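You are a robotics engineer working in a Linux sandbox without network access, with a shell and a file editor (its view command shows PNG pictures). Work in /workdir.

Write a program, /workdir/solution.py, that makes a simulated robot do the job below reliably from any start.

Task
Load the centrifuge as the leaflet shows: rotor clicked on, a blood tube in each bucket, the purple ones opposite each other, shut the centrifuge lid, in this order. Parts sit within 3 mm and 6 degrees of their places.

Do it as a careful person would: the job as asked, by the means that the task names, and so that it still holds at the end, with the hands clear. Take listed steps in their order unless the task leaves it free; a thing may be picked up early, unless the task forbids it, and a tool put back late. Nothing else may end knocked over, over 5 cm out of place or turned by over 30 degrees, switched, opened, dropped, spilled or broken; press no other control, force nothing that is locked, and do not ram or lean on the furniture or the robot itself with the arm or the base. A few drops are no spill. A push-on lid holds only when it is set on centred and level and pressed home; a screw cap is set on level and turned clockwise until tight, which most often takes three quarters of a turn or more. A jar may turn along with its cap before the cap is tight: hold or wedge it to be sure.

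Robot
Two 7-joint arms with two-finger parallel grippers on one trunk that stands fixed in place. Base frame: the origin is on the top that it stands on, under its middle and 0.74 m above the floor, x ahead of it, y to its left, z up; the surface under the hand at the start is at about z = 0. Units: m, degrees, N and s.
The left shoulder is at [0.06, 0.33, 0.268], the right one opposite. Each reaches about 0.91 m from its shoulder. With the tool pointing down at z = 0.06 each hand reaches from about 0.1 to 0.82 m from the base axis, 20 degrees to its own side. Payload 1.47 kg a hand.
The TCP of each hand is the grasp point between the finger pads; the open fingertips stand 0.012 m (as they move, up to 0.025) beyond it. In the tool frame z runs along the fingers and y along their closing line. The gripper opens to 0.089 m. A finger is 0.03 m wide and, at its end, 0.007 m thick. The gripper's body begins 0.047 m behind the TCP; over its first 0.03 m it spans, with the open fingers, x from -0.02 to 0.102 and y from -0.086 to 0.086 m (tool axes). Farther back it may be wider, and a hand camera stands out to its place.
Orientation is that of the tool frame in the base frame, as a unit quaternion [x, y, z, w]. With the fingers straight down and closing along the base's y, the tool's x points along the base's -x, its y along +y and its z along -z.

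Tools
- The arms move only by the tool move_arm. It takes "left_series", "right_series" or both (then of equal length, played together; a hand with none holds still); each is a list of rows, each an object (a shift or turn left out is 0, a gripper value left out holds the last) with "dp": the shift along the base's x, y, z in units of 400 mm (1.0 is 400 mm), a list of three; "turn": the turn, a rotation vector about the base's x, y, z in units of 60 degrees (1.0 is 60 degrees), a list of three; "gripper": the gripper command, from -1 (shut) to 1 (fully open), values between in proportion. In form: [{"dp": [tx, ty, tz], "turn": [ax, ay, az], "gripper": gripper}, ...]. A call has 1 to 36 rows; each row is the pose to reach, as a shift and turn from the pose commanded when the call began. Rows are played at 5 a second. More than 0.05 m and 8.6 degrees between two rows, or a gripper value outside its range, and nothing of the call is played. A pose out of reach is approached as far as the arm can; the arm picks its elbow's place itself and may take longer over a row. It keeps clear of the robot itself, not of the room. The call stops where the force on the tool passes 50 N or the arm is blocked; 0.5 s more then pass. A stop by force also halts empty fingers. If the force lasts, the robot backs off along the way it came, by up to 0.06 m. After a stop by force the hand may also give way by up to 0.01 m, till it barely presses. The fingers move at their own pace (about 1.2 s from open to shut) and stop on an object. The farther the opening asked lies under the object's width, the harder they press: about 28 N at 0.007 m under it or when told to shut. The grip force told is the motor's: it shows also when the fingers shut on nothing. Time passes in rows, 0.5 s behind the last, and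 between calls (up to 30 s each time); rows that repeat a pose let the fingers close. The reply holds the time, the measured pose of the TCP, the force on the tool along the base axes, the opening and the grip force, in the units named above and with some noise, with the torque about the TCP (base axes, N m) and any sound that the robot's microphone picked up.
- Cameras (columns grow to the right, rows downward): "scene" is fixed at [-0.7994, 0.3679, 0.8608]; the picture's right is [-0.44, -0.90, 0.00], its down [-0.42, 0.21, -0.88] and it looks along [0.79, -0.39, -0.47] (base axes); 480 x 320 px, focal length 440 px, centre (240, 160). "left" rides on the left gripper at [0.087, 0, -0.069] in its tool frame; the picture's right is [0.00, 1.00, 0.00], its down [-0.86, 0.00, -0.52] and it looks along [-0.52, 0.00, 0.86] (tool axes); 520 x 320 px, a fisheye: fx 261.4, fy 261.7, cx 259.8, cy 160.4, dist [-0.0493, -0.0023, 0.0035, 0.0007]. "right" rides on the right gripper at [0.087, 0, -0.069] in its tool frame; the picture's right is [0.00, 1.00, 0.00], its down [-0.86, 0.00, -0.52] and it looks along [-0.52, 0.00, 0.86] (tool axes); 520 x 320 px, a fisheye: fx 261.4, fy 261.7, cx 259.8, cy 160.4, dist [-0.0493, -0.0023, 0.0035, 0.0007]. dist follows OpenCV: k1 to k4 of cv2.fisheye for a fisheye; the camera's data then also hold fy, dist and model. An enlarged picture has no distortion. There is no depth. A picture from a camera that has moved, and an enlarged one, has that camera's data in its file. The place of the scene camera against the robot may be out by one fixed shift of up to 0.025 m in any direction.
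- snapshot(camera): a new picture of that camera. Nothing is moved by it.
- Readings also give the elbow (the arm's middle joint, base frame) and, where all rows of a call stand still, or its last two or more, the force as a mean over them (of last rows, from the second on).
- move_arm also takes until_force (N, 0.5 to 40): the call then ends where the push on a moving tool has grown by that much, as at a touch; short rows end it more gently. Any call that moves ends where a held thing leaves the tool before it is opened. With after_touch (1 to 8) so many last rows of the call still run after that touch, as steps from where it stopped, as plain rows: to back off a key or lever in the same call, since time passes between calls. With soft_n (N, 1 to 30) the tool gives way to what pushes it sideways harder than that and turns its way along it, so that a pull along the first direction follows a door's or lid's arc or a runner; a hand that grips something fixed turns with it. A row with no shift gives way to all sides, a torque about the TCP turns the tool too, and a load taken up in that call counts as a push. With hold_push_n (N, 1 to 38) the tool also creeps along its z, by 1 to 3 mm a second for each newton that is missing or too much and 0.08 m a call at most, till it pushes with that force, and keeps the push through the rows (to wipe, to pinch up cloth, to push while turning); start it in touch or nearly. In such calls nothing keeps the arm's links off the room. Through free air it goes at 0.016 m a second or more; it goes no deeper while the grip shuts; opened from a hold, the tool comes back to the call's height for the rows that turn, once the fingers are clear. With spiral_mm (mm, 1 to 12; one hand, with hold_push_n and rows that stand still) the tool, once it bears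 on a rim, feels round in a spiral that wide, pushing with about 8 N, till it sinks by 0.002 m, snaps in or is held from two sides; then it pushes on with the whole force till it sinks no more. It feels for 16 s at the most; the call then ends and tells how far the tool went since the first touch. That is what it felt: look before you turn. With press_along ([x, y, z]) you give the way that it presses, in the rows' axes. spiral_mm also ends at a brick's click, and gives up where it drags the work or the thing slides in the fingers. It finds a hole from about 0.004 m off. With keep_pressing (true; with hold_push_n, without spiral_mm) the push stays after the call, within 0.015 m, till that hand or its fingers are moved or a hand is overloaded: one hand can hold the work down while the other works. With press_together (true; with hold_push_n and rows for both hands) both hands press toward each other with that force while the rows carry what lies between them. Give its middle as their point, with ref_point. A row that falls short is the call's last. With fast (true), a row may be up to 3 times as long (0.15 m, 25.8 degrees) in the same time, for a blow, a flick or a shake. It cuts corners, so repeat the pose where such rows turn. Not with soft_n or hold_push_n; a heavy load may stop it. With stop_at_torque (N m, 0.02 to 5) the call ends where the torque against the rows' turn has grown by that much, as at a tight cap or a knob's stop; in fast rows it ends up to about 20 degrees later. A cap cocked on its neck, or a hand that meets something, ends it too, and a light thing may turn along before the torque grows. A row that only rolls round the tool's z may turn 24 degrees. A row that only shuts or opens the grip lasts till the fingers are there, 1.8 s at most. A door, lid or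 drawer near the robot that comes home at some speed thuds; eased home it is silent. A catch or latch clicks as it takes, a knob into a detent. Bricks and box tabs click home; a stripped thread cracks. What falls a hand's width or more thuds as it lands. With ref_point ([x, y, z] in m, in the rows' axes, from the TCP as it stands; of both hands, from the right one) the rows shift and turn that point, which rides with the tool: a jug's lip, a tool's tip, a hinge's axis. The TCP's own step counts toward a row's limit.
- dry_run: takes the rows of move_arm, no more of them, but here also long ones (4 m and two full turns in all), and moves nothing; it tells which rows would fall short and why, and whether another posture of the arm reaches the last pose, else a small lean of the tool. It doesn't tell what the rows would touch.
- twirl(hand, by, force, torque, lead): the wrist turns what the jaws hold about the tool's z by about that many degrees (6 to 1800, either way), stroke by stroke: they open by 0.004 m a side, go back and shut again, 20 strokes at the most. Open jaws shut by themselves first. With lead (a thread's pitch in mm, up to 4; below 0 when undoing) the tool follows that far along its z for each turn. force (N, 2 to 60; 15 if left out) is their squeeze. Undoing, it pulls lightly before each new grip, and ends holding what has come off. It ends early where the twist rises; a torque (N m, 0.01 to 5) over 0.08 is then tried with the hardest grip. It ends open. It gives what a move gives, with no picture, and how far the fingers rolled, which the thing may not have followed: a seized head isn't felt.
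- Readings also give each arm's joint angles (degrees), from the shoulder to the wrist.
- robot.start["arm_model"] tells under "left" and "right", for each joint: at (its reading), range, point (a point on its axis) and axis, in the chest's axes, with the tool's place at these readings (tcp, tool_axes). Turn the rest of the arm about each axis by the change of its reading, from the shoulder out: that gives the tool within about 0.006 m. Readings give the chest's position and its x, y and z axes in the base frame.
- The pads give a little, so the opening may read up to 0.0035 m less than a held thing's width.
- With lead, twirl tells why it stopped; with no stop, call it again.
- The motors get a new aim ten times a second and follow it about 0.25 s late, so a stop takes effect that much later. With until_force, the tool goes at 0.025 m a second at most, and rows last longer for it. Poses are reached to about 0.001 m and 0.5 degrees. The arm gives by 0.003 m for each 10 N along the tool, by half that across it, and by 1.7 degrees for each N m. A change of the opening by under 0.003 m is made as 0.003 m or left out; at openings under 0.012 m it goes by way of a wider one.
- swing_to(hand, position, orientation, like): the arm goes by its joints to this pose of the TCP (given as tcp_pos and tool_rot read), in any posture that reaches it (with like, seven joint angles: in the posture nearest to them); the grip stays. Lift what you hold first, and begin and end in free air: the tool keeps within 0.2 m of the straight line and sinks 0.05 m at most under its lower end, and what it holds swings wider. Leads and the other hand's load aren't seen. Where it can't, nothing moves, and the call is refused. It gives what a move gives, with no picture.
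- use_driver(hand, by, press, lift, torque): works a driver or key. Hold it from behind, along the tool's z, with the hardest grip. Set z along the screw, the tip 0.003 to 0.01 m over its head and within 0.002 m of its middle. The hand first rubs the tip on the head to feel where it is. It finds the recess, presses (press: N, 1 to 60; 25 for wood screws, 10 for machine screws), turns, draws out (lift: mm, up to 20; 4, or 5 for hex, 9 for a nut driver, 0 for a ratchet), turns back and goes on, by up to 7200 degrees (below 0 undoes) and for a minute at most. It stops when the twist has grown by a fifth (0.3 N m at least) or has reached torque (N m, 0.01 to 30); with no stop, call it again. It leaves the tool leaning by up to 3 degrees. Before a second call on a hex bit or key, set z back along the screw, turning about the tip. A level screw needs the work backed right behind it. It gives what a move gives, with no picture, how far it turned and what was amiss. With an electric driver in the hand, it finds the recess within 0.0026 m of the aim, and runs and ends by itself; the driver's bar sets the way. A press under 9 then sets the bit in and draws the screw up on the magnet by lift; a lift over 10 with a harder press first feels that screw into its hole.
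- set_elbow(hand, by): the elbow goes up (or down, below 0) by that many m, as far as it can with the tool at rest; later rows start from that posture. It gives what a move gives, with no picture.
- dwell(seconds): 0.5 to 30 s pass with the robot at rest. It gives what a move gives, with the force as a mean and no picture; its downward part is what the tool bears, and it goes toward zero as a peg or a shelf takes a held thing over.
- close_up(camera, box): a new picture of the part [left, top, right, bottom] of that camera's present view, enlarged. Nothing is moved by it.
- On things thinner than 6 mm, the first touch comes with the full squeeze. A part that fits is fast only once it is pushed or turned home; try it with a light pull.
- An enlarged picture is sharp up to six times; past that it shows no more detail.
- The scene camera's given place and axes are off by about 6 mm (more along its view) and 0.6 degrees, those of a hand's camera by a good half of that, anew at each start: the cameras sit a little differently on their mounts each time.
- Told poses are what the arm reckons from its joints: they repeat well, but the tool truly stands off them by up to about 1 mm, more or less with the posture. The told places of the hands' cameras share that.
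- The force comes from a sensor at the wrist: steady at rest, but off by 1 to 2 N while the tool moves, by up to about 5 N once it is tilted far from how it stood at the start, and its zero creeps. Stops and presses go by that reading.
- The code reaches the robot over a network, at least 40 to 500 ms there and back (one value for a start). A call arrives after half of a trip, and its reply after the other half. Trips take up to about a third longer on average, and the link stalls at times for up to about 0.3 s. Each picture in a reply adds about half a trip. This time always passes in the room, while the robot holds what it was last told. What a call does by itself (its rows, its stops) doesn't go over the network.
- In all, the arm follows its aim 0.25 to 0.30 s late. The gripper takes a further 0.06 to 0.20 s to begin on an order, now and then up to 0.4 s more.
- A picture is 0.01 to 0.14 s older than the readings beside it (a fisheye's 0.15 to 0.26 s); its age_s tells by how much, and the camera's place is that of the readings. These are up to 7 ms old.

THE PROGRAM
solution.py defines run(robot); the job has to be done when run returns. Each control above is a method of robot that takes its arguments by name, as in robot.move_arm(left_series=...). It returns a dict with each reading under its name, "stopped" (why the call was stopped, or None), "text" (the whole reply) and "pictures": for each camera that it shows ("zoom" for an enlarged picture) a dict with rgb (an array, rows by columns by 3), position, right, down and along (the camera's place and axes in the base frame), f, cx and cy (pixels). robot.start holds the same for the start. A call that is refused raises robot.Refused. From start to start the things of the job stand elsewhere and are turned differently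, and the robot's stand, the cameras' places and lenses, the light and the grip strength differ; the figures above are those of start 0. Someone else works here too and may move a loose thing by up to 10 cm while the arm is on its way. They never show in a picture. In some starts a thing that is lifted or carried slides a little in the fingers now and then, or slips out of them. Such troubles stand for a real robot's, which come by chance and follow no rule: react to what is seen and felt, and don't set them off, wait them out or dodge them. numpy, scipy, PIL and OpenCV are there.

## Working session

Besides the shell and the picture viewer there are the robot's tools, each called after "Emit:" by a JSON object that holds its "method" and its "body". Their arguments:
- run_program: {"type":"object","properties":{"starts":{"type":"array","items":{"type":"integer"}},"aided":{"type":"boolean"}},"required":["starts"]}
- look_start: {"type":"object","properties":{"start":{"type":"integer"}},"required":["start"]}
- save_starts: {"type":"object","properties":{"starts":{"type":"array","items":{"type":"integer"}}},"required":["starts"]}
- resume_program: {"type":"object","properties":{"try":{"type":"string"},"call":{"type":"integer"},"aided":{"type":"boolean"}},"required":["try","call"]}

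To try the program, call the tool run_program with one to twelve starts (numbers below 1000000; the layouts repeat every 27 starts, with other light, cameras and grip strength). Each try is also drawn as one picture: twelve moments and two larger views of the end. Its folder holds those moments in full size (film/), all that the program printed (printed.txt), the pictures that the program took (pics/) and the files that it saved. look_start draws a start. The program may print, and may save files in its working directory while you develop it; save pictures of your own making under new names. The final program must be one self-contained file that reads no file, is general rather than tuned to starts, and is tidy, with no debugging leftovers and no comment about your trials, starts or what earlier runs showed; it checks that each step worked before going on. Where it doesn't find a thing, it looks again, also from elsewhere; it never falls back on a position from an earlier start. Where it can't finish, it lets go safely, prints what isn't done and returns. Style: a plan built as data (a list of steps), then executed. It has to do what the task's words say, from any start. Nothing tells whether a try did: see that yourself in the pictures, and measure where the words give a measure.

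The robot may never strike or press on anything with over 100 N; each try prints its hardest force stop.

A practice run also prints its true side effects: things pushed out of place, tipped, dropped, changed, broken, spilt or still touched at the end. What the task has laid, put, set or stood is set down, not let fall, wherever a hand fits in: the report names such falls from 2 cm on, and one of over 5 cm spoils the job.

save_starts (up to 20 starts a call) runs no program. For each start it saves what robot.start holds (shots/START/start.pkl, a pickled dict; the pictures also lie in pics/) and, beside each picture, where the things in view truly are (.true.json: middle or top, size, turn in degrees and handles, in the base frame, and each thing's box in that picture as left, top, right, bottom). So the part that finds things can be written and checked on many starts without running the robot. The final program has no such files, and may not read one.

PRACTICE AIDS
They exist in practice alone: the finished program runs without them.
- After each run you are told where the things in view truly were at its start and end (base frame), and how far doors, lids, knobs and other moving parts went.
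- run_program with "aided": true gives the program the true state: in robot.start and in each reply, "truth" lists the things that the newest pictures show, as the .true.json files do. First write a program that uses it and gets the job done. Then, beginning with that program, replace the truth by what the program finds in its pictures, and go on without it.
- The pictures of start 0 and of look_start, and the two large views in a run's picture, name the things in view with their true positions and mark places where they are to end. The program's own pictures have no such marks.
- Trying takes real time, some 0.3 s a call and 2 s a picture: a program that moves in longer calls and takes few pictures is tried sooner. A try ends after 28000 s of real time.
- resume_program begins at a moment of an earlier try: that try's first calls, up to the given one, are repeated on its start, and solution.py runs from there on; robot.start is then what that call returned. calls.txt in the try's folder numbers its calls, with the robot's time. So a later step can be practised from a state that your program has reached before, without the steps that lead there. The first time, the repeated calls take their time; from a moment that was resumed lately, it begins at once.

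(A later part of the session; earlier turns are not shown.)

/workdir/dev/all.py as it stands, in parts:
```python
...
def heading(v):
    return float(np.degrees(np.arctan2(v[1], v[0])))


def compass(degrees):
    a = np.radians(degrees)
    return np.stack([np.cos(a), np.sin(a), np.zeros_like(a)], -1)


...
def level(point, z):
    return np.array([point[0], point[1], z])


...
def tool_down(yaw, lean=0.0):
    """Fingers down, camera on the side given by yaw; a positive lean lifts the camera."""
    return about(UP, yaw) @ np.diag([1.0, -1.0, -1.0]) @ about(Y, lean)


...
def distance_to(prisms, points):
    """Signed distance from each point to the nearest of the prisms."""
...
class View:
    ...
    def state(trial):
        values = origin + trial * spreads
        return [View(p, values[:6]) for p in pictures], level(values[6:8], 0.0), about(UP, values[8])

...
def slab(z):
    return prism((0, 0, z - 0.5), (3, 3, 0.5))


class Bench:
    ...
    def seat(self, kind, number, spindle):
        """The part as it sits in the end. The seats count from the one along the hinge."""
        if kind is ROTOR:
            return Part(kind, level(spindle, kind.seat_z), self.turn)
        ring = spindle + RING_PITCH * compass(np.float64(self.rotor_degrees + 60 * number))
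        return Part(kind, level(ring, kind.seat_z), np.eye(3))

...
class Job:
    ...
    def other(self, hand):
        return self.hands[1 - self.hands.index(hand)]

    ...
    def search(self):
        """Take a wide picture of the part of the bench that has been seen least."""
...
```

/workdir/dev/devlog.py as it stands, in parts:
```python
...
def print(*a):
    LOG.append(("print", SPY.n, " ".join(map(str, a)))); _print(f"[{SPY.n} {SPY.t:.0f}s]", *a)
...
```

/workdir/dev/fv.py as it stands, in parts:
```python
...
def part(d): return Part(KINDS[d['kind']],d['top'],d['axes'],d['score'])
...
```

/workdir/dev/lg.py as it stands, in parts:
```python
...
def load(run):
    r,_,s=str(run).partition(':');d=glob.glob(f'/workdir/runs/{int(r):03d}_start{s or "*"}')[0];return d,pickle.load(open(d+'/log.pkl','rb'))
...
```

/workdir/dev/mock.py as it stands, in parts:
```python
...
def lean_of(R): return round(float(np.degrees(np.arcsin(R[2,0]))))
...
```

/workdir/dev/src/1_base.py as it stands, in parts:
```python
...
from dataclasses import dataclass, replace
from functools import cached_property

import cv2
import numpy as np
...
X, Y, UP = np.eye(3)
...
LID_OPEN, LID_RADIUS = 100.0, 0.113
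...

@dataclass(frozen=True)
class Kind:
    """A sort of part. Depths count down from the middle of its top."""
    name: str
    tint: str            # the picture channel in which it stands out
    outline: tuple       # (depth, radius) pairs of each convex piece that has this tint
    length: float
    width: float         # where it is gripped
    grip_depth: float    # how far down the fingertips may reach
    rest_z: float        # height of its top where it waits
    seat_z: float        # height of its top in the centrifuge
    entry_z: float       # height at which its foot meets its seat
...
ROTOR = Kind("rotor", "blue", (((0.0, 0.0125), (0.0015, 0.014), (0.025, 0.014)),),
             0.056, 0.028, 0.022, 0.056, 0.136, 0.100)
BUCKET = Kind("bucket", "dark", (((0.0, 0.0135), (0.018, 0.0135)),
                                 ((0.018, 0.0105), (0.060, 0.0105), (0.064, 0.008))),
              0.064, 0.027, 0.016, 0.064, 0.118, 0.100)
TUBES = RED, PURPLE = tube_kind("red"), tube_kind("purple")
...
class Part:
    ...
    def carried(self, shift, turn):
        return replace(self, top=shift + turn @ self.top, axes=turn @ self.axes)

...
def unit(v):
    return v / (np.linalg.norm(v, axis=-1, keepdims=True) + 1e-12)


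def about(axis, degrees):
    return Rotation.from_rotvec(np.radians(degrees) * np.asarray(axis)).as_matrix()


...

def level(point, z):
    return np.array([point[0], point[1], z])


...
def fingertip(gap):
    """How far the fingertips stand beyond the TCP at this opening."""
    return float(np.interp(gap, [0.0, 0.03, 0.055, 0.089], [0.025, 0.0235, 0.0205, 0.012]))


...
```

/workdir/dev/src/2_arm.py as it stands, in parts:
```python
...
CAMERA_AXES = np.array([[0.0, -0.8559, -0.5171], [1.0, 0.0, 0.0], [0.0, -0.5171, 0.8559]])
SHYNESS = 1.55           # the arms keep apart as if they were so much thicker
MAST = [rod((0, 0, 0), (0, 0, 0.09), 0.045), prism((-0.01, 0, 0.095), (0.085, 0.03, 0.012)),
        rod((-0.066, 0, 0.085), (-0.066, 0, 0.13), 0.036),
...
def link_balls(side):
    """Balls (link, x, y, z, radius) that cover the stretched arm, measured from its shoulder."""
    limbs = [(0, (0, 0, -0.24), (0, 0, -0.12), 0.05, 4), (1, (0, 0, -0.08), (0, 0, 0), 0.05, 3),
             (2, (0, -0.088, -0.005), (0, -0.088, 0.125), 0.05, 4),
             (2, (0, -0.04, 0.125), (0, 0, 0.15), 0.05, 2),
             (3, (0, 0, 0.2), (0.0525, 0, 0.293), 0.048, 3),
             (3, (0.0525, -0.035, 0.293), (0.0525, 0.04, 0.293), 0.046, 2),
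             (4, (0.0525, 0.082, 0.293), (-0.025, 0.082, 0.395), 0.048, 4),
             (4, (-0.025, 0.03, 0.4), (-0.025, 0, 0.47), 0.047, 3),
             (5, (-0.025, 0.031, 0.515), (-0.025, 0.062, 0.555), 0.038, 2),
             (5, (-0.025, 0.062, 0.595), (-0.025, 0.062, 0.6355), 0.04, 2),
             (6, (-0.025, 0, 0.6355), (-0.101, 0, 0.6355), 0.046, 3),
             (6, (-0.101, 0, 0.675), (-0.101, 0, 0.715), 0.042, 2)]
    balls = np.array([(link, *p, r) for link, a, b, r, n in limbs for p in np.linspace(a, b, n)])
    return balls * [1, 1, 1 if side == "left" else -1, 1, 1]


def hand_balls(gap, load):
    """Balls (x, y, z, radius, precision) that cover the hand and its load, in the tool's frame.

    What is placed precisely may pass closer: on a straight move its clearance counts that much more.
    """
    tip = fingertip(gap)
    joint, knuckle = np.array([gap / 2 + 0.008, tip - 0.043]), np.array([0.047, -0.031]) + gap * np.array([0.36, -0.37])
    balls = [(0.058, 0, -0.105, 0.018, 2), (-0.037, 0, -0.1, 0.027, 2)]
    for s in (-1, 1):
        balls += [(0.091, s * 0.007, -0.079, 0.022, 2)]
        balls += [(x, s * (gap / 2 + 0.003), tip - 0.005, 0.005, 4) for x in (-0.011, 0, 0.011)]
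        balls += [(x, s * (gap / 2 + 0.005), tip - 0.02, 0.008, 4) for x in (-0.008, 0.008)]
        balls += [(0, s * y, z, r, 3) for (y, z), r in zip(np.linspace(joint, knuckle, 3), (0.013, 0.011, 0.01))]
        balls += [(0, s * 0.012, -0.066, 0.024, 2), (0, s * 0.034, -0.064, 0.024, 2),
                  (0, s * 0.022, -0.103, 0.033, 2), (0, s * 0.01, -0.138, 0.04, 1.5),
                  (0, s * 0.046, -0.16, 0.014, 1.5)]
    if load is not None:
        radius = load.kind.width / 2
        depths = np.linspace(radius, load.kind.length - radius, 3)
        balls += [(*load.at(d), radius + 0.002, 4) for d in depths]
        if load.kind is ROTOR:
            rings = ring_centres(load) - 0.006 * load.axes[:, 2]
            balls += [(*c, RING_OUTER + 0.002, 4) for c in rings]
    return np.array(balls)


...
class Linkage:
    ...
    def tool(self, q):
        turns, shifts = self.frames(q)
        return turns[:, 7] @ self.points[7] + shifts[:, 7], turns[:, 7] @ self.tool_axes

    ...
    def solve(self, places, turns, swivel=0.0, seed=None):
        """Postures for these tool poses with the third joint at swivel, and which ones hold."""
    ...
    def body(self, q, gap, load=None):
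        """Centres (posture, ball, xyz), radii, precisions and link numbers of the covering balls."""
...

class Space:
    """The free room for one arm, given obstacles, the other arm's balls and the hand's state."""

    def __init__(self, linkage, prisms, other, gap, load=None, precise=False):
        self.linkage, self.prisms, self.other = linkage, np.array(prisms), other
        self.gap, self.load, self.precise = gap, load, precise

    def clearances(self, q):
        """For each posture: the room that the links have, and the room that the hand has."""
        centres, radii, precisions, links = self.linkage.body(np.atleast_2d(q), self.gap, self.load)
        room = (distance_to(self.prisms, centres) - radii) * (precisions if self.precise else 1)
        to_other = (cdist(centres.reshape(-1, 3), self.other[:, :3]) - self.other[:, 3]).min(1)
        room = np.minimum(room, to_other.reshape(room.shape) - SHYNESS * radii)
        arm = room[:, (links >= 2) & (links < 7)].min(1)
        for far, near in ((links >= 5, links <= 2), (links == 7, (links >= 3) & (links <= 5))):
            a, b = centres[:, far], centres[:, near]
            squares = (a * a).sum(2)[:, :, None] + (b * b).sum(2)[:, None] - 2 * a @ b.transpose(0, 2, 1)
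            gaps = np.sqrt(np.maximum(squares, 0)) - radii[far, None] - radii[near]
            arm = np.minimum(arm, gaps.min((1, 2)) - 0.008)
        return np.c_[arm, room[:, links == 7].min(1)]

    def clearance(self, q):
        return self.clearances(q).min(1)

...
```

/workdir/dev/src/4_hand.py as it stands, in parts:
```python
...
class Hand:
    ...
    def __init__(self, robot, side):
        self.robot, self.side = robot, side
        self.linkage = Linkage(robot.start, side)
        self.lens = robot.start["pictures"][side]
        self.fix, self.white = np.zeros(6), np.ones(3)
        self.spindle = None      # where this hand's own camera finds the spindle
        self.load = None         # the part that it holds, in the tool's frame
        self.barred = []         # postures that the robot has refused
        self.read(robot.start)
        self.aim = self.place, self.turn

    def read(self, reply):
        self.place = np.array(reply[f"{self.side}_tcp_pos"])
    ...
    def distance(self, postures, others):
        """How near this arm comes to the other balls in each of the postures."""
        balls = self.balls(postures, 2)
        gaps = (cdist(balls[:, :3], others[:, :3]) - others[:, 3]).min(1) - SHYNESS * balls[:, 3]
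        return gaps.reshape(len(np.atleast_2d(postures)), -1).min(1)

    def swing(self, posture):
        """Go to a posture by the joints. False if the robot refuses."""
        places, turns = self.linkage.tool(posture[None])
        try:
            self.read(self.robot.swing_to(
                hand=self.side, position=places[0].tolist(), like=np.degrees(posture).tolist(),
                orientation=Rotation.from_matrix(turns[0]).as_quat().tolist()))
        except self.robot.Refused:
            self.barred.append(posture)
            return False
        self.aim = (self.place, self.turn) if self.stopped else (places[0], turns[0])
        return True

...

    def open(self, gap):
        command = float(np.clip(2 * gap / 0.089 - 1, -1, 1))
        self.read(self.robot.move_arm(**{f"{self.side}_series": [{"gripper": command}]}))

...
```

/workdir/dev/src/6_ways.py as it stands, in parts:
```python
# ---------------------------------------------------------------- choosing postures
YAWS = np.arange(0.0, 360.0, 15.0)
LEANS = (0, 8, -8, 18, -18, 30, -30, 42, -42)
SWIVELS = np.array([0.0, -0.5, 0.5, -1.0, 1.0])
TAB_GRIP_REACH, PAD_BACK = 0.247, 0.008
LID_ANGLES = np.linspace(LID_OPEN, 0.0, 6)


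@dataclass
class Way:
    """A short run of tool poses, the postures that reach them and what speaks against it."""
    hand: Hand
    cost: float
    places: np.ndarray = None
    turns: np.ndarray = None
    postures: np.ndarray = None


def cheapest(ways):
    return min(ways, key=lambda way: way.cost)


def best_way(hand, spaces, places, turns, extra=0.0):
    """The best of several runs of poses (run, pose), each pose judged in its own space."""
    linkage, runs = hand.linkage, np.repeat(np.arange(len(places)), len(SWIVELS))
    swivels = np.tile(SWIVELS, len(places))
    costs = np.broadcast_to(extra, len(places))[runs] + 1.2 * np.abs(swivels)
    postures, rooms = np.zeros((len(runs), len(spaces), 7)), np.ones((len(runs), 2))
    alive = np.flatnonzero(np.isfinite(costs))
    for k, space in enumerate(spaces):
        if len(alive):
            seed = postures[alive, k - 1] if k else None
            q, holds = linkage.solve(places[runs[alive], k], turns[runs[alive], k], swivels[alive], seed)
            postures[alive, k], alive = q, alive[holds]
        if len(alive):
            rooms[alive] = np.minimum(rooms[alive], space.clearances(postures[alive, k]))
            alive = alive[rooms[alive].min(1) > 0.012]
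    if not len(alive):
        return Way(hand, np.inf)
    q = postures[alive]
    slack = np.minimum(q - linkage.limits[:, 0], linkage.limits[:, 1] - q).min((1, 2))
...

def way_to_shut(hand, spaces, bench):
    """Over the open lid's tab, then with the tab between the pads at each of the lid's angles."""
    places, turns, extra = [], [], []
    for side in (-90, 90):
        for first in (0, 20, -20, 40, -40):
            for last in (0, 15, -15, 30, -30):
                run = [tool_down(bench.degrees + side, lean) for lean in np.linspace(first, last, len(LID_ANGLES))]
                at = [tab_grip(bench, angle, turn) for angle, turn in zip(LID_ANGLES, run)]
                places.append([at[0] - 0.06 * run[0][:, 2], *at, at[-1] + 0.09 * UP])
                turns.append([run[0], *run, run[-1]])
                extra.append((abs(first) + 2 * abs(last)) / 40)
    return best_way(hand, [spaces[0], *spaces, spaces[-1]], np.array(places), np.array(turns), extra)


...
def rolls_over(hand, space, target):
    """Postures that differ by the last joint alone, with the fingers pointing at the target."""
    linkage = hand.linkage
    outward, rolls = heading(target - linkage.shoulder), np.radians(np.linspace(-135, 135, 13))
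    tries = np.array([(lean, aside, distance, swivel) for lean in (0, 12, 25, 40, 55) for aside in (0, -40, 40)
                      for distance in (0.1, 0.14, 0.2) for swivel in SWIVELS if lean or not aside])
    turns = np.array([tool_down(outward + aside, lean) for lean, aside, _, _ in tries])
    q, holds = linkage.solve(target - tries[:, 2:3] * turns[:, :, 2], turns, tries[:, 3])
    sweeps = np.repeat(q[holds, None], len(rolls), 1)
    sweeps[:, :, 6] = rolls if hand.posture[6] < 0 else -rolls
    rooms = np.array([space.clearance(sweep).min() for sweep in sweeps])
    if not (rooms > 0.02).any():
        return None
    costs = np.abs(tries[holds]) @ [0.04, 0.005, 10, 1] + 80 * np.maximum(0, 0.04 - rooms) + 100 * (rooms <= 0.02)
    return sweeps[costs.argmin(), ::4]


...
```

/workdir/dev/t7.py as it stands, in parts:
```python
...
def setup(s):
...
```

View /workdir/v/m1.png

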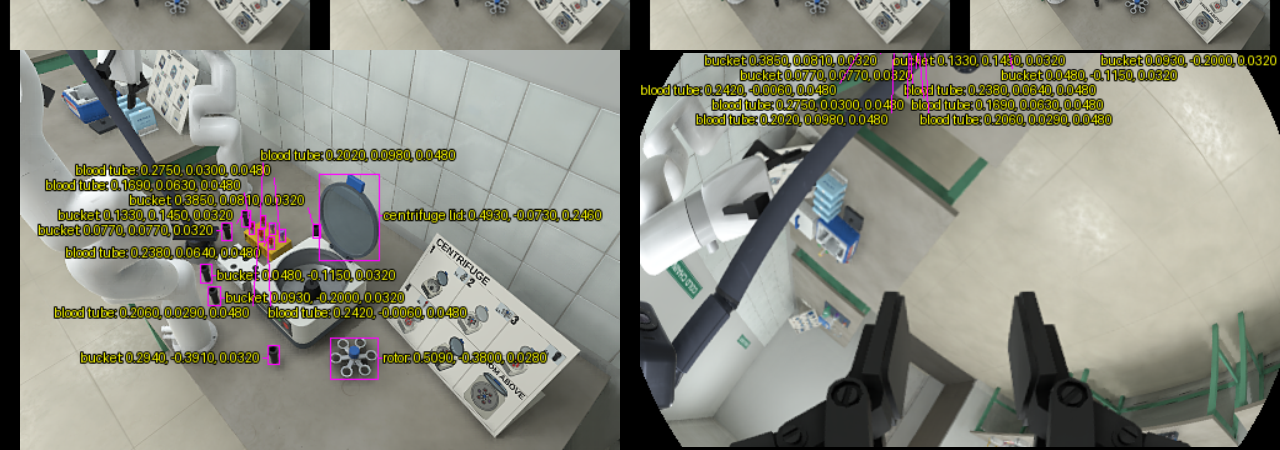

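```bash
cd /workdir/dev; python3 - <<'E'
p='src/2_arm.py';s=open(p).read()
s=s.replace("SHYNESS = 1.55           # the arms keep apart as if they were so much thicker\n","")
s=s.replace("limbs = [(0, (0, 0, -0.24), (0, 0, -0.12), 0.05, 4), (1, (0, 0, -0.08), (0, 0, 0), 0.05, 3),",
 "limbs = [(0, (0, 0, -0.22), (0, 0, -0.22), 0.072, 1), (0, (0, 0, -0.165), (0, 0, -0.11), 0.05, 3),\n             (1, (0, 0, -0.08), (0, 0, 0), 0.052, 4),")
s=s.replace("(0.091, s * 0.007, -0.079, 0.022, 2)","(0.093, s * 0.007, -0.08, 0.019, 2.5)")
a=s.index('    def clearances(self');b=s.index('    def clearance(self')
s=s[:a]+'''    def room(self, centres, radii, precisions):
        """How far each ball is from the obstacles and from the other arm."""
        room = (distance_to(self.prisms, centres) - radii) * (precisions if self.precise else 1)
        to_other = (cdist(centres.reshape(-1, 3), self.other[:, :3]) - self.other[:, 3]).min(1)
        return np.minimum(room, to_other.reshape(room.shape) - radii - 0.004)

    def hand_room(self, places, turns):
        """The room that the hand alone has at each of these tool poses."""
        balls = hand_balls(self.gap, self.load)
        return self.room(places[:, None] + balls[:, :3] @ turns.transpose(0, 2, 1), *balls[:, 3:].T).min(1)

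    def clearances(self, q):
        """For each posture: the room that the links have, and the room that the hand has."""
        centres, radii, precisions, links = self.linkage.body(np.atleast_2d(q), self.gap, self.load)
        room = self.room(centres, radii, precisions)
        arm = room[:, (links >= 2) & (links < 7)].min(1)
        for far, near in ((links >= 5, links <= 2), (links == 7, (links >= 3) & (links <= 5))):
            a, b = centres[:, far], centres[:, near]
            squares = (a * a).sum(2)[:, :, None] + (b * b).sum(2)[:, None] - 2 * a @ b.transpose(0, 2, 1)
            gaps = np.sqrt(np.maximum(squares, 0)) - radii[far, None] - radii[near]
            arm = np.minimum(arm, gaps.min((1, 2)) - 0.008)
        return np.c_[arm, room[:, links == 7].min(1)]

'''+s[b:]
open(p,'w').write(s)
p='src/4_hand.py';s=open(p).read()
s=s.replace("- SHYNESS * balls[:, 3]","- balls[:, 3] - 0.004")
open(p,'w').write(s)
E
cat > t16.py <<'E'
from t7 import *
import lg
job,B=setup(13);H={h.side:h for h in job.hands}
for run in (16,17):
  d,L=lg.load(run)
  for e in L:
    if e[0]!='probe': continue
    if run==17:
        _,n,side,col,bearing,yaw,lean,z,lim,why_,q,qo,gap,row=e
        if lim is None or int(row)<3 or 'joint' in why_: continue
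        T=tool_down(bearing+yaw,lean);P=level(col,z)+lim*compass(np.float64(bearing))
    else:
        import re
        _,n,side,p,dd,T,q,qo,text=e;m=re.search(r"\(row (\d+): ([^;]*); short by ([\d.]+)",text);P=p+dd*(0.003*(int(m[1])-1)-float(m[3]));yaw=round(heading(T[:,0]));lean=lean_of(T)
    h=H[side];o=job.other(h)
    qq,ok=h.linkage.solve(P[None],T[None],seed=q)
    sp=Space(h.linkage,[slab(-1)],o.balls(qo),0.04)
    print(side[0],yaw,lean,(sp.clearances(qq)[0]*1000).round().astype(int),end=' | ')
E
python3 t16.py
```

```text
r -90 -30 [58  9] | r -90 -42 [39 10] | r -45 0 [26  6] | r -135 0 [40 15] | r -80 66 [ -2 395] | r -20 -36 [  8 517] | l -75 62 [57  6] | l 105 -45 [41  7] | l 20 0 [29  9] | r 0 0 [25  5] | r 0 -6 [34  6] | r 0 -12 [42  7] | r 0 -20 [55  8] | r 0 -30 [46  9] | r 0 -45 [39 11] | r 0 15 [ 9 24] | r -15 0 [26  8] | r -15 -6 [34  8] | r -15 -12 [42  7] | r -15 -20 [56  2] | r -15 -30 [50  3] | r -15 -45 [39  4] | r -15 15 [ 9 25] | r -30 0 [26 13] | r -30 -6 [34 12] | r -30 -12 [41  4] | r -30 -20 [59  3] | r -30 -30 [55  4] | r -30 -45 [39  6] | r -30 15 [12 26] | r -60 0 [19  8] | r -60 -6 [25  6] | r -60 -12 [36  5] | r -60 -20 [46  5] | r -60 -30 [39  7] | r -60 -45 [56  8] | r -60 15 [17  3] | r 0 -35 [42  7] | r 0 -35 [44 18] | r 0 -35 [46 19] | r 180 0 [57 11] | r 180 20 [52  2] | r 180 35 [42  1] | r 180 50 [39 12] | r 180 65 [41 13] | r 150 0 [57 12] | r 150 20 [58  5] | r 150 35 [46  5] | r 150 50 [40  7] | r 150 65 [46  8] | r 120 0 [22 11] | r 120 20 [46  5] | r 120 35 [55  7] | r 120 50 [55  8] | r 120 65 [53  9] | r 0 -20 [  7 488] | r 0 -30 [  8 486] | r 0 -45 [  9 484] | r -30 -20 [  8 499] | r -30 -30 [  8 501] | r -30 -45 [  9 505] | r -60 -20 [ 17 522] | r -60 -30 [  7 522] | r -60 -45 [  8 520] | 
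```

```bash
cd /workdir/dev; python3 - <<'E'
p='src/1_base.py';s=open(p).read()
s=s.replace("from functools import cached_property\n","from functools import cached_property\nfrom itertools import product\n")
s=s.replace('''def level(point, z):
    return np.array([point[0], point[1], z])
''','''def level(point, z):
    return point * np.array([1, 1, 0]) + np.multiply.outer(z, UP)
''')
open(p,'w').write(s)

p='src/6_ways.py';s=open(p).read()
b=s.index('def way_to_shut(')
s='''# ---------------------------------------------------------------- choosing postures
TAB_GRIP_REACH, PAD_BACK = 0.247, 0.008
LID_ANGLES = np.linspace(LID_OPEN, 0.0, 6)


@dataclass(frozen=True)
class Grips:
    """The ways of holding the tool that are tried together."""
    yaw_step: float
    leans: tuple         # about the closing line
    rolls: tuple         # across it: a bucket tips along as the fingers shut
    offsets: tuple       # of the pads from the part, toward the camera
    rise: float          # of the pads above their usual place
    lifts: tuple         # before the part is drawn back
    swivels: tuple       # of the elbow
    play: float          # of the open fingers, as a share of the usual
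    least_room: float

    def gap(self, kind):
        return kind.width + self.play * (0.018 if kind in TUBES else 0.026)


USUAL = Grips(15.0, (0, 8, -8, 18, -18, 30, -30), (0,), (0.0,), 0.0, (0.05,), (0, -0.5, 0.5, -1, 1), 1.0, 0.012)
AWKWARD = Grips(7.5, (0, -6, -12, 12, -20, 20, -28, 35, -36, -45, 50, 65), (0, -15, 15), (0.0, -0.007, 0.007),
                0.003, (0.05, 0.015), (0, -0.5, 0.5, -1, 1, -2.4, 2.4, -2.9, 2.9), 0.55, 0.005)


@dataclass
class Way:
    """A short run of tool poses, the postures that reach them and what speaks against it."""
    hand: Hand = None
    cost: float = np.inf
    places: np.ndarray = None
    turns: np.ndarray = None
    postures: np.ndarray = None
    goal: Part = None        # the part that it leads to, or the place for the load
    grips: Grips = USUAL

    def __bool__(self):
        return bool(np.isfinite(self.cost))


def cheapest(ways):
    return min(ways, key=lambda way: way.cost, default=Way())


def best_way(hand, spaces, places, turns, extra=0.0, shunned=(), grips=USUAL, goal=None):
    """The best of several runs of poses (run, pose), each pose judged in its own space.

    Runs with the camera on a shunned side, or near a pose that the robot refused, count as worse.
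    """
    def crowding(rooms):
        return 60 * np.maximum(0, 0.05 - rooms) + 200 * np.maximum(0, 0.014 - rooms)

    linkage = hand.linkage
    room = np.min([space.hand_room(places[:, k], turns[:, k]) for k, space in enumerate(spaces)], 0)
    costs = extra + crowding(room) + sum(2 * np.maximum(turns[:, 0, :, 0] @ side, 0) ** 2 for side in shunned)
    for place, turn in zip(*linkage.tool(hand.barred)):
        unlike = (((places - place) / 0.012) ** 2).sum(2) + (((turns - turn) / 0.4) ** 2).sum((2, 3))
        costs += 12 * np.exp(-unlike.min(1))
    runs = [run for run in np.argsort(costs) if room[run] > grips.least_room][:120]
    runs, swivels = np.repeat(runs, len(grips.swivels)).astype(int), np.tile(grips.swivels, len(runs))
    postures, rooms = np.zeros((len(runs), len(spaces), 7)), np.ones(len(runs))
    alive = np.arange(len(runs))
    for k, space in enumerate(spaces):
        if len(alive):
            seed = postures[alive, k - 1] if k else None
            q, holds = linkage.solve(places[runs[alive], k], turns[runs[alive], k], swivels[alive], seed)
            postures[alive, k], alive = q, alive[holds]
        if len(alive):
            rooms[alive] = np.minimum(rooms[alive], space.clearances(postures[alive, k])[:, 0])
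            alive = alive[rooms[alive] > grips.least_room]
    if not len(alive):
        return Way()
    q, runs = postures[alive], runs[alive]
    slack = np.minimum(q - linkage.limits[:, 0], linkage.limits[:, 1] - q).min((1, 2))
    straight_wrist = np.maximum(0, 0.3 - np.abs(q[:, :, 5]).min(1))
    effort = np.abs(q[:, 0] - hand.posture) @ [0.1, 0.1, 0.1, 0.1, 0.2, 0.1, 0.15]
    costs = (costs[runs] + 1.2 * np.abs(swivels[alive]) + crowding(rooms[alive])
             + 3 * np.maximum(0, 0.25 - slack) + 3 * straight_wrist + effort)
    best = costs.argmin()
    return Way(hand, float(costs[best]), places[runs[best]], turns[runs[best]], q[best], goal, grips)


def grip_pose(part, turn):
    """Where the TCP is when the pads lie on the part with the tool turned like this."""
    pads = part.at(part.kind.grip_depth - PAD_BACK)
    return pads - (fingertip(part.kind.width) - PAD_BACK) * turn[..., 2]


def in_tool_frame(part, place, turn):
    return part.carried(-turn.T @ place, turn.T)


def gripped(part, place, turn):
    """The part in the tool's frame, once the pads have centred it and lined it up with them."""
    load, depth = in_tool_frame(part, place, turn), part.kind.grip_depth - PAD_BACK
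    axis = unit(load.axes[:, 2] * [1, 0, 1])
    tip = Rotation.align_vectors([axis], [load.axes[:, 2]])[0].as_matrix()
    return replace(load, top=load.at(depth) * [1, 0, 1] + depth * axis, axes=tip @ load.axes)


def narrow_gap(kind):
    return kind.width + (0.02 if kind is ROTOR else 0.011)


def way_to_take(hand, space, part, lean, grips, extra, shunned):
    """Over the part, near it, at it, and with it lifted, drawn back and clear of all small things."""
    kind = part.kind
    yaws, rolls, offsets, lifts = np.array(list(product(
        np.arange(0, 360, grips.yaw_step), grips.rolls if kind is BUCKET else (0,), grips.offsets,
        (0.09,) if kind in TUBES else grips.lifts))).T
    turns = np.array([tool_down(yaw, lean) @ about(X, roll) for yaw, roll in zip(yaws, rolls)])
    at = grip_pose(part, turns) + offsets[:, None] * compass(yaws) + grips.rise * UP
    near, lift = at - 0.05 * turns[:, :, 2], np.outer(lifts, UP)
    over, clear = level(near, np.maximum(near[:, 2], 0.135)), level(near, at[:, 2] + np.maximum(lifts + 0.05, 0.11))
    places = np.stack([over, near, at, at + lift, near + lift, clear], 1)
    laden = replace(space, gap=kind.width, load=gripped(part, grip_pose(part, tool_down(0, lean)), tool_down(0, lean)))
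    extra = extra + np.abs(rolls) / 8 + 150 * np.abs(offsets) + 1.5 * (lifts < 0.05)
    return best_way(hand, [space] * 5 + [laden], places, np.repeat(turns[:, None], 6, 1), extra, shunned, grips, part)


def way_to_seat(hand, space, load, seat, clear_z, shunned):
    """With the load's foot at a clear height, half way down, and with the load in its place."""
    spins = np.arange(0, 360, 60.0 if seat.kind is ROTOR else USUAL.yaw_step)
    turns = np.array([about(UP, spin) @ seat.axes @ load.axes.T for spin in spins])
    at = seat.top - turns @ load.top
    rise = (clear_z + seat.kind.length - seat.top[2]) * UP
    places = np.stack([at + rise, at + rise / 2, at], 1)
    return best_way(hand, [space] * 3, places, np.repeat(turns[:, None], 3, 1), shunned=shunned, goal=seat)


'''+s[b:]
s=s.replace("np.array(places), np.array(turns), extra)","np.array(places), np.array(turns), np.array(extra))").replace("for swivel in SWIVELS if","for swivel in USUAL.swivels if")
open(p,'w').write(s)

p='src/2_arm.py';s=open(p).read()
a=s.index('class Space:');b=s.index('    def room(self')
s=s[:a]+'''@dataclass
class Space:
    """The free room for one arm, given obstacles, the other arm's balls and the hand's state."""
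    linkage: Linkage
    prisms: np.ndarray
    other: np.ndarray
    gap: float
    load: Part = None
    precise: bool = False

'''+s[b:]
open(p,'w').write(s)

p='src/4_hand.py';s=open(p).read()
s=s.replace('''        self.barred = []         # postures that the robot has refused
        self.read(robot.start)
''','''        self.read(robot.start)
        self.trail = self.posture[None]      # the last few postures that it has been in
        self.barred = np.zeros((0, 7))       # postures that the robot has refused
''')
a=s.index('    def swing(self');b=s.index('    def open(self')
s=s[:a]+'''    def bar(self, posture):
        self.barred = np.vstack([self.barred, posture])

    def swing(self, posture):
        """Go to a posture by the joints. False if the robot refuses."""
        places, turns = self.linkage.tool(posture[None])
        try:
            self.read(self.robot.swing_to(
                hand=self.side, position=places[0].tolist(), like=np.degrees(posture).tolist(),
                orientation=Rotation.from_matrix(turns[0]).as_quat().tolist()))
        except self.robot.Refused:
            self.bar(posture)
            return False
        self.aim = (self.place, self.turn) if self.stopped else (places[0], turns[0])
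        self.trail = np.vstack([self.trail[-7:], self.posture])
        return True

    def series(self, poses):
        place, turn = self.aim
        rows = [{"dp": ((p - place) / 0.4).tolist(),
                 "turn": (Rotation.from_matrix(r @ turn.T).as_rotvec(degrees=True) / 60).tolist()}
                for p, r in poses]
        return {f"{self.side}_series": rows}

    def reaches(self, places):
        """Whether the robot would take the tool through these places."""
        return "fall short" not in self.robot.dry_run(**self.series((p, self.aim[1]) for p in places))["text"]

    def follow(self, poses, **options):
        """Take the tool through these poses, a row each."""
        self.read(self.robot.move_arm(**self.series(poses), **options))
        self.aim = (self.place, self.turn) if self.stopped else poses[-1]

    def slide(self, *corners, turn=None, step=0.025, **options):
        """Take the tool straight from corner to corner, turning it on the first leg. False if stopped."""
        place, start = self.aim
        turn = start if turn is None else turn
        total = np.linalg.norm(np.diff([place, *corners], axis=0), axis=1).sum()
        poses, step = [], max(step, total / 30)
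        for corner in corners:
            twist = Rotation.from_matrix(turn @ start.T).as_rotvec()
            count = int(max(np.linalg.norm(corner - place) / step, np.linalg.norm(twist) / 0.1)) + 1
            poses += [(place + s * (corner - place), Rotation.from_rotvec(s * twist).as_matrix() @ start)
                      for s in np.arange(1, count + 1) / count]
            place, start = corner, turn
        self.follow(poses, **options)
        return not self.stopped

'''+s[b:]
open(p,'w').write(s)
E
grep -n "level(" src/*.py | grep -v "on_level" | wc -l; python3 lg.py 13:38 | grep -A3 -B1 "until_force=4" | cut -c1-150 | head -70
```

```text
14
37 64s l move_ [326.5 312.7 170.5] F[-0.3 -0.4 -0.9] g28.1 2r [0 0 -49] 
38 66s l move_ [326.0 312.5 153.8] F[-0.2 0.0 -1.4] g28.1 10r [0 0 -37]until_force=4 STOP stopped in row 6 ( 
39 67s l move_ [325.3 312.7 150.6] F[-3.2 0.8 -0.7] g28.1 6r [0 0 -21]until_force=6 STOP stopped in row 3 ( 
40 69s l move_ [325.4 312.7 140.7] F[-3.8 1.0 -0.2] g28.1 5r [0 0 -18]until_force=8 STOP stopped in row 5 ( 
41 74s l move_ [325.0 312.3 133.2] F[-4.0 1.2 1.1] g27.6 23r [0 0 -18]until_force=30 STOP stopped in row 22  heard: snap
--
64 108s l move_ [360.3 352.8 182.5] F[-0.5 -0.2 -0.1] g26.8 3r [-0 1 -51] 
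65 112s l move_ [360.2 352.1 137.8] F[0.1 -1.1 -0.8] g26.8 16r [0 0 -63]until_force=4 STOP stopped in row 13  
66 113s l move_ [360.5 351.9 128.7] F[1.3 -1.8 0.9] g26.8 5r [0 0 -18]until_force=6 STOP stopped in row 5 ( 
67 115s l move_ [359.3 352.3 128.9] F[-0.4 0.1 0.2] g37.7 1r  
68 116s l move_ [358.1 353.2 215.3] F[0.0 -0.1 0.1] g37.7 4r [-1 0 86] 
--
81 138s l move_ [310.7 361.1 184.0] F[-0.2 -0.1 -0.4] g26.5 2r [0 0 -50] 
82 142s l move_ [310.1 361.3 129.6] F[0.1 -0.7 0.0] g26.5 16r [0 0 -63]until_force=4 STOP stopped in row 16  
83 143s l move_ [310.0 361.3 129.5] F[0.0 -0.5 0.2] g37.7 1r  
84 145s l move_ [310.2 361.7 215.5] F[-0.3 0.2 0.0] g37.7 4r [-0 0 85] 
85 close_up left
--
103 180s r move_ [278.5 324.3 184.6] F[0.3 0.0 0.2] g27.3 2r [-0 -0 -49] 
104 184s r move_ [278.0 324.5 128.5] F[0.4 -0.8 1.7] g27.3 16r [0 0 -63]until_force=4 STOP stopped in row 16  
105 185s r move_ [278.1 324.5 128.3] F[0.7 -0.3 0.8] g38.0 1r  
106 186s r move_ [278.3 324.7 214.2] F[0.7 -0.1 -0.3] g38.0 4r [0 0 86] 
107 close_up right
--
119 206s r move_ [290.4 280.9 184.7] F[0.3 0.1 0.8] g26.8 2r [0 0 -50] 
120 209s r move_ [289.8 281.1 150.9] F[-1.3 2.0 -0.4] g26.8 16r [0 0 -63]until_force=4 STOP stopped in row 10  
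121 211s r move_ [289.5 281.5 127.7] F[-1.7 2.5 1.3] g26.8 8r [0 0 -30]until_force=6 STOP stopped in row 8 ( 
122 212s r move_ [290.4 281.3 127.4] F[0.7 0.2 0.4] g38.0 1r  
123 214s r move_ [290.9 280.1 214.3] F[0.7 -0.2 0.0] g38.0 4r [1 -0 87] 
--
136 232s r move_ [290.7 281.5 189.0] F[-0.1 -0.7 8.1] g26.5 2r [0 0 -50] 
137 234s r move_ [290.8 281.4 189.0] F[0.6 0.1 1.3] g26.5 16r [0 0 -63]until_force=4 STOP stopped in row 3 ( 
138 235s r move_ [289.9 280.1 188.7] F[0.3 -0.4 1.4] g26.5 18r [0 0 -68]until_force=6 STOP stopped in row 3 ( 
139 236s r move_ [290.5 281.1 188.9] F[0.6 -0.2 1.5] g26.5 18r [0 0 -68]until_force=8 STOP stopped in row 4 ( 
140 238s r move_ [290.1 280.8 188.5] F[0.4 -0.1 1.6] g26.0 18r [0 0 -68]until_force=10 STOP stopped in row 4 ( 
--
145 258s r move_ [290.3 281.0 188.0] F[-0.1 -1.5 6.7] g26.0 2r [0 0 -50] 
146 260s r move_ [290.3 281.1 188.1] F[0.6 -0.5 1.5] g26.0 16r [0 0 -63]until_force=4 STOP stopped in row 2 ( 
147 261s r move_ [290.0 280.7 188.1] F[0.5 -0.6 1.5] g26.0 17r [0 0 -68]until_force=6 STOP stopped in row 3 ( 
148 262s r move_ [290.0 281.0 188.0] F[0.7 0.0 1.6] g26.0 17r [0 0 -68]until_force=8 STOP stopped in row 3 ( 
149 264s r move_ [290.1 281.2 188.0] F[0.6 -0.1 1.8] g26.0 17r [0 0 -67]until_force=10 STOP stopped in row 4 ( 
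--
154 285s r move_ [290.2 281.5 187.5] F[0.3 0.0 6.0] g25.5 2r [0 0 -50] 
155 286s r move_ [289.9 280.9 187.4] F[0.8 -0.2 2.2] g25.5 16r [0 0 -63]until_force=4 STOP stopped in row 2 ( 
156 287s r move_ [289.9 280.9 187.4] F[0.7 -0.5 1.9] g25.5 17r [0 0 -67]until_force=6 STOP stopped in row 3 ( 
157 288s r move_ [290.1 281.2 187.3] F[0.9 0.3 1.5] g25.5 17r [0 0 -67]until_force=8 STOP stopped in row 3 ( 
158 290s r move_ [290.0 281.2 187.3] F[0.3 -0.3 1.7] g25.5 17r [0 0 -67]until_force=10 STOP stopped in row 4 ( 
```

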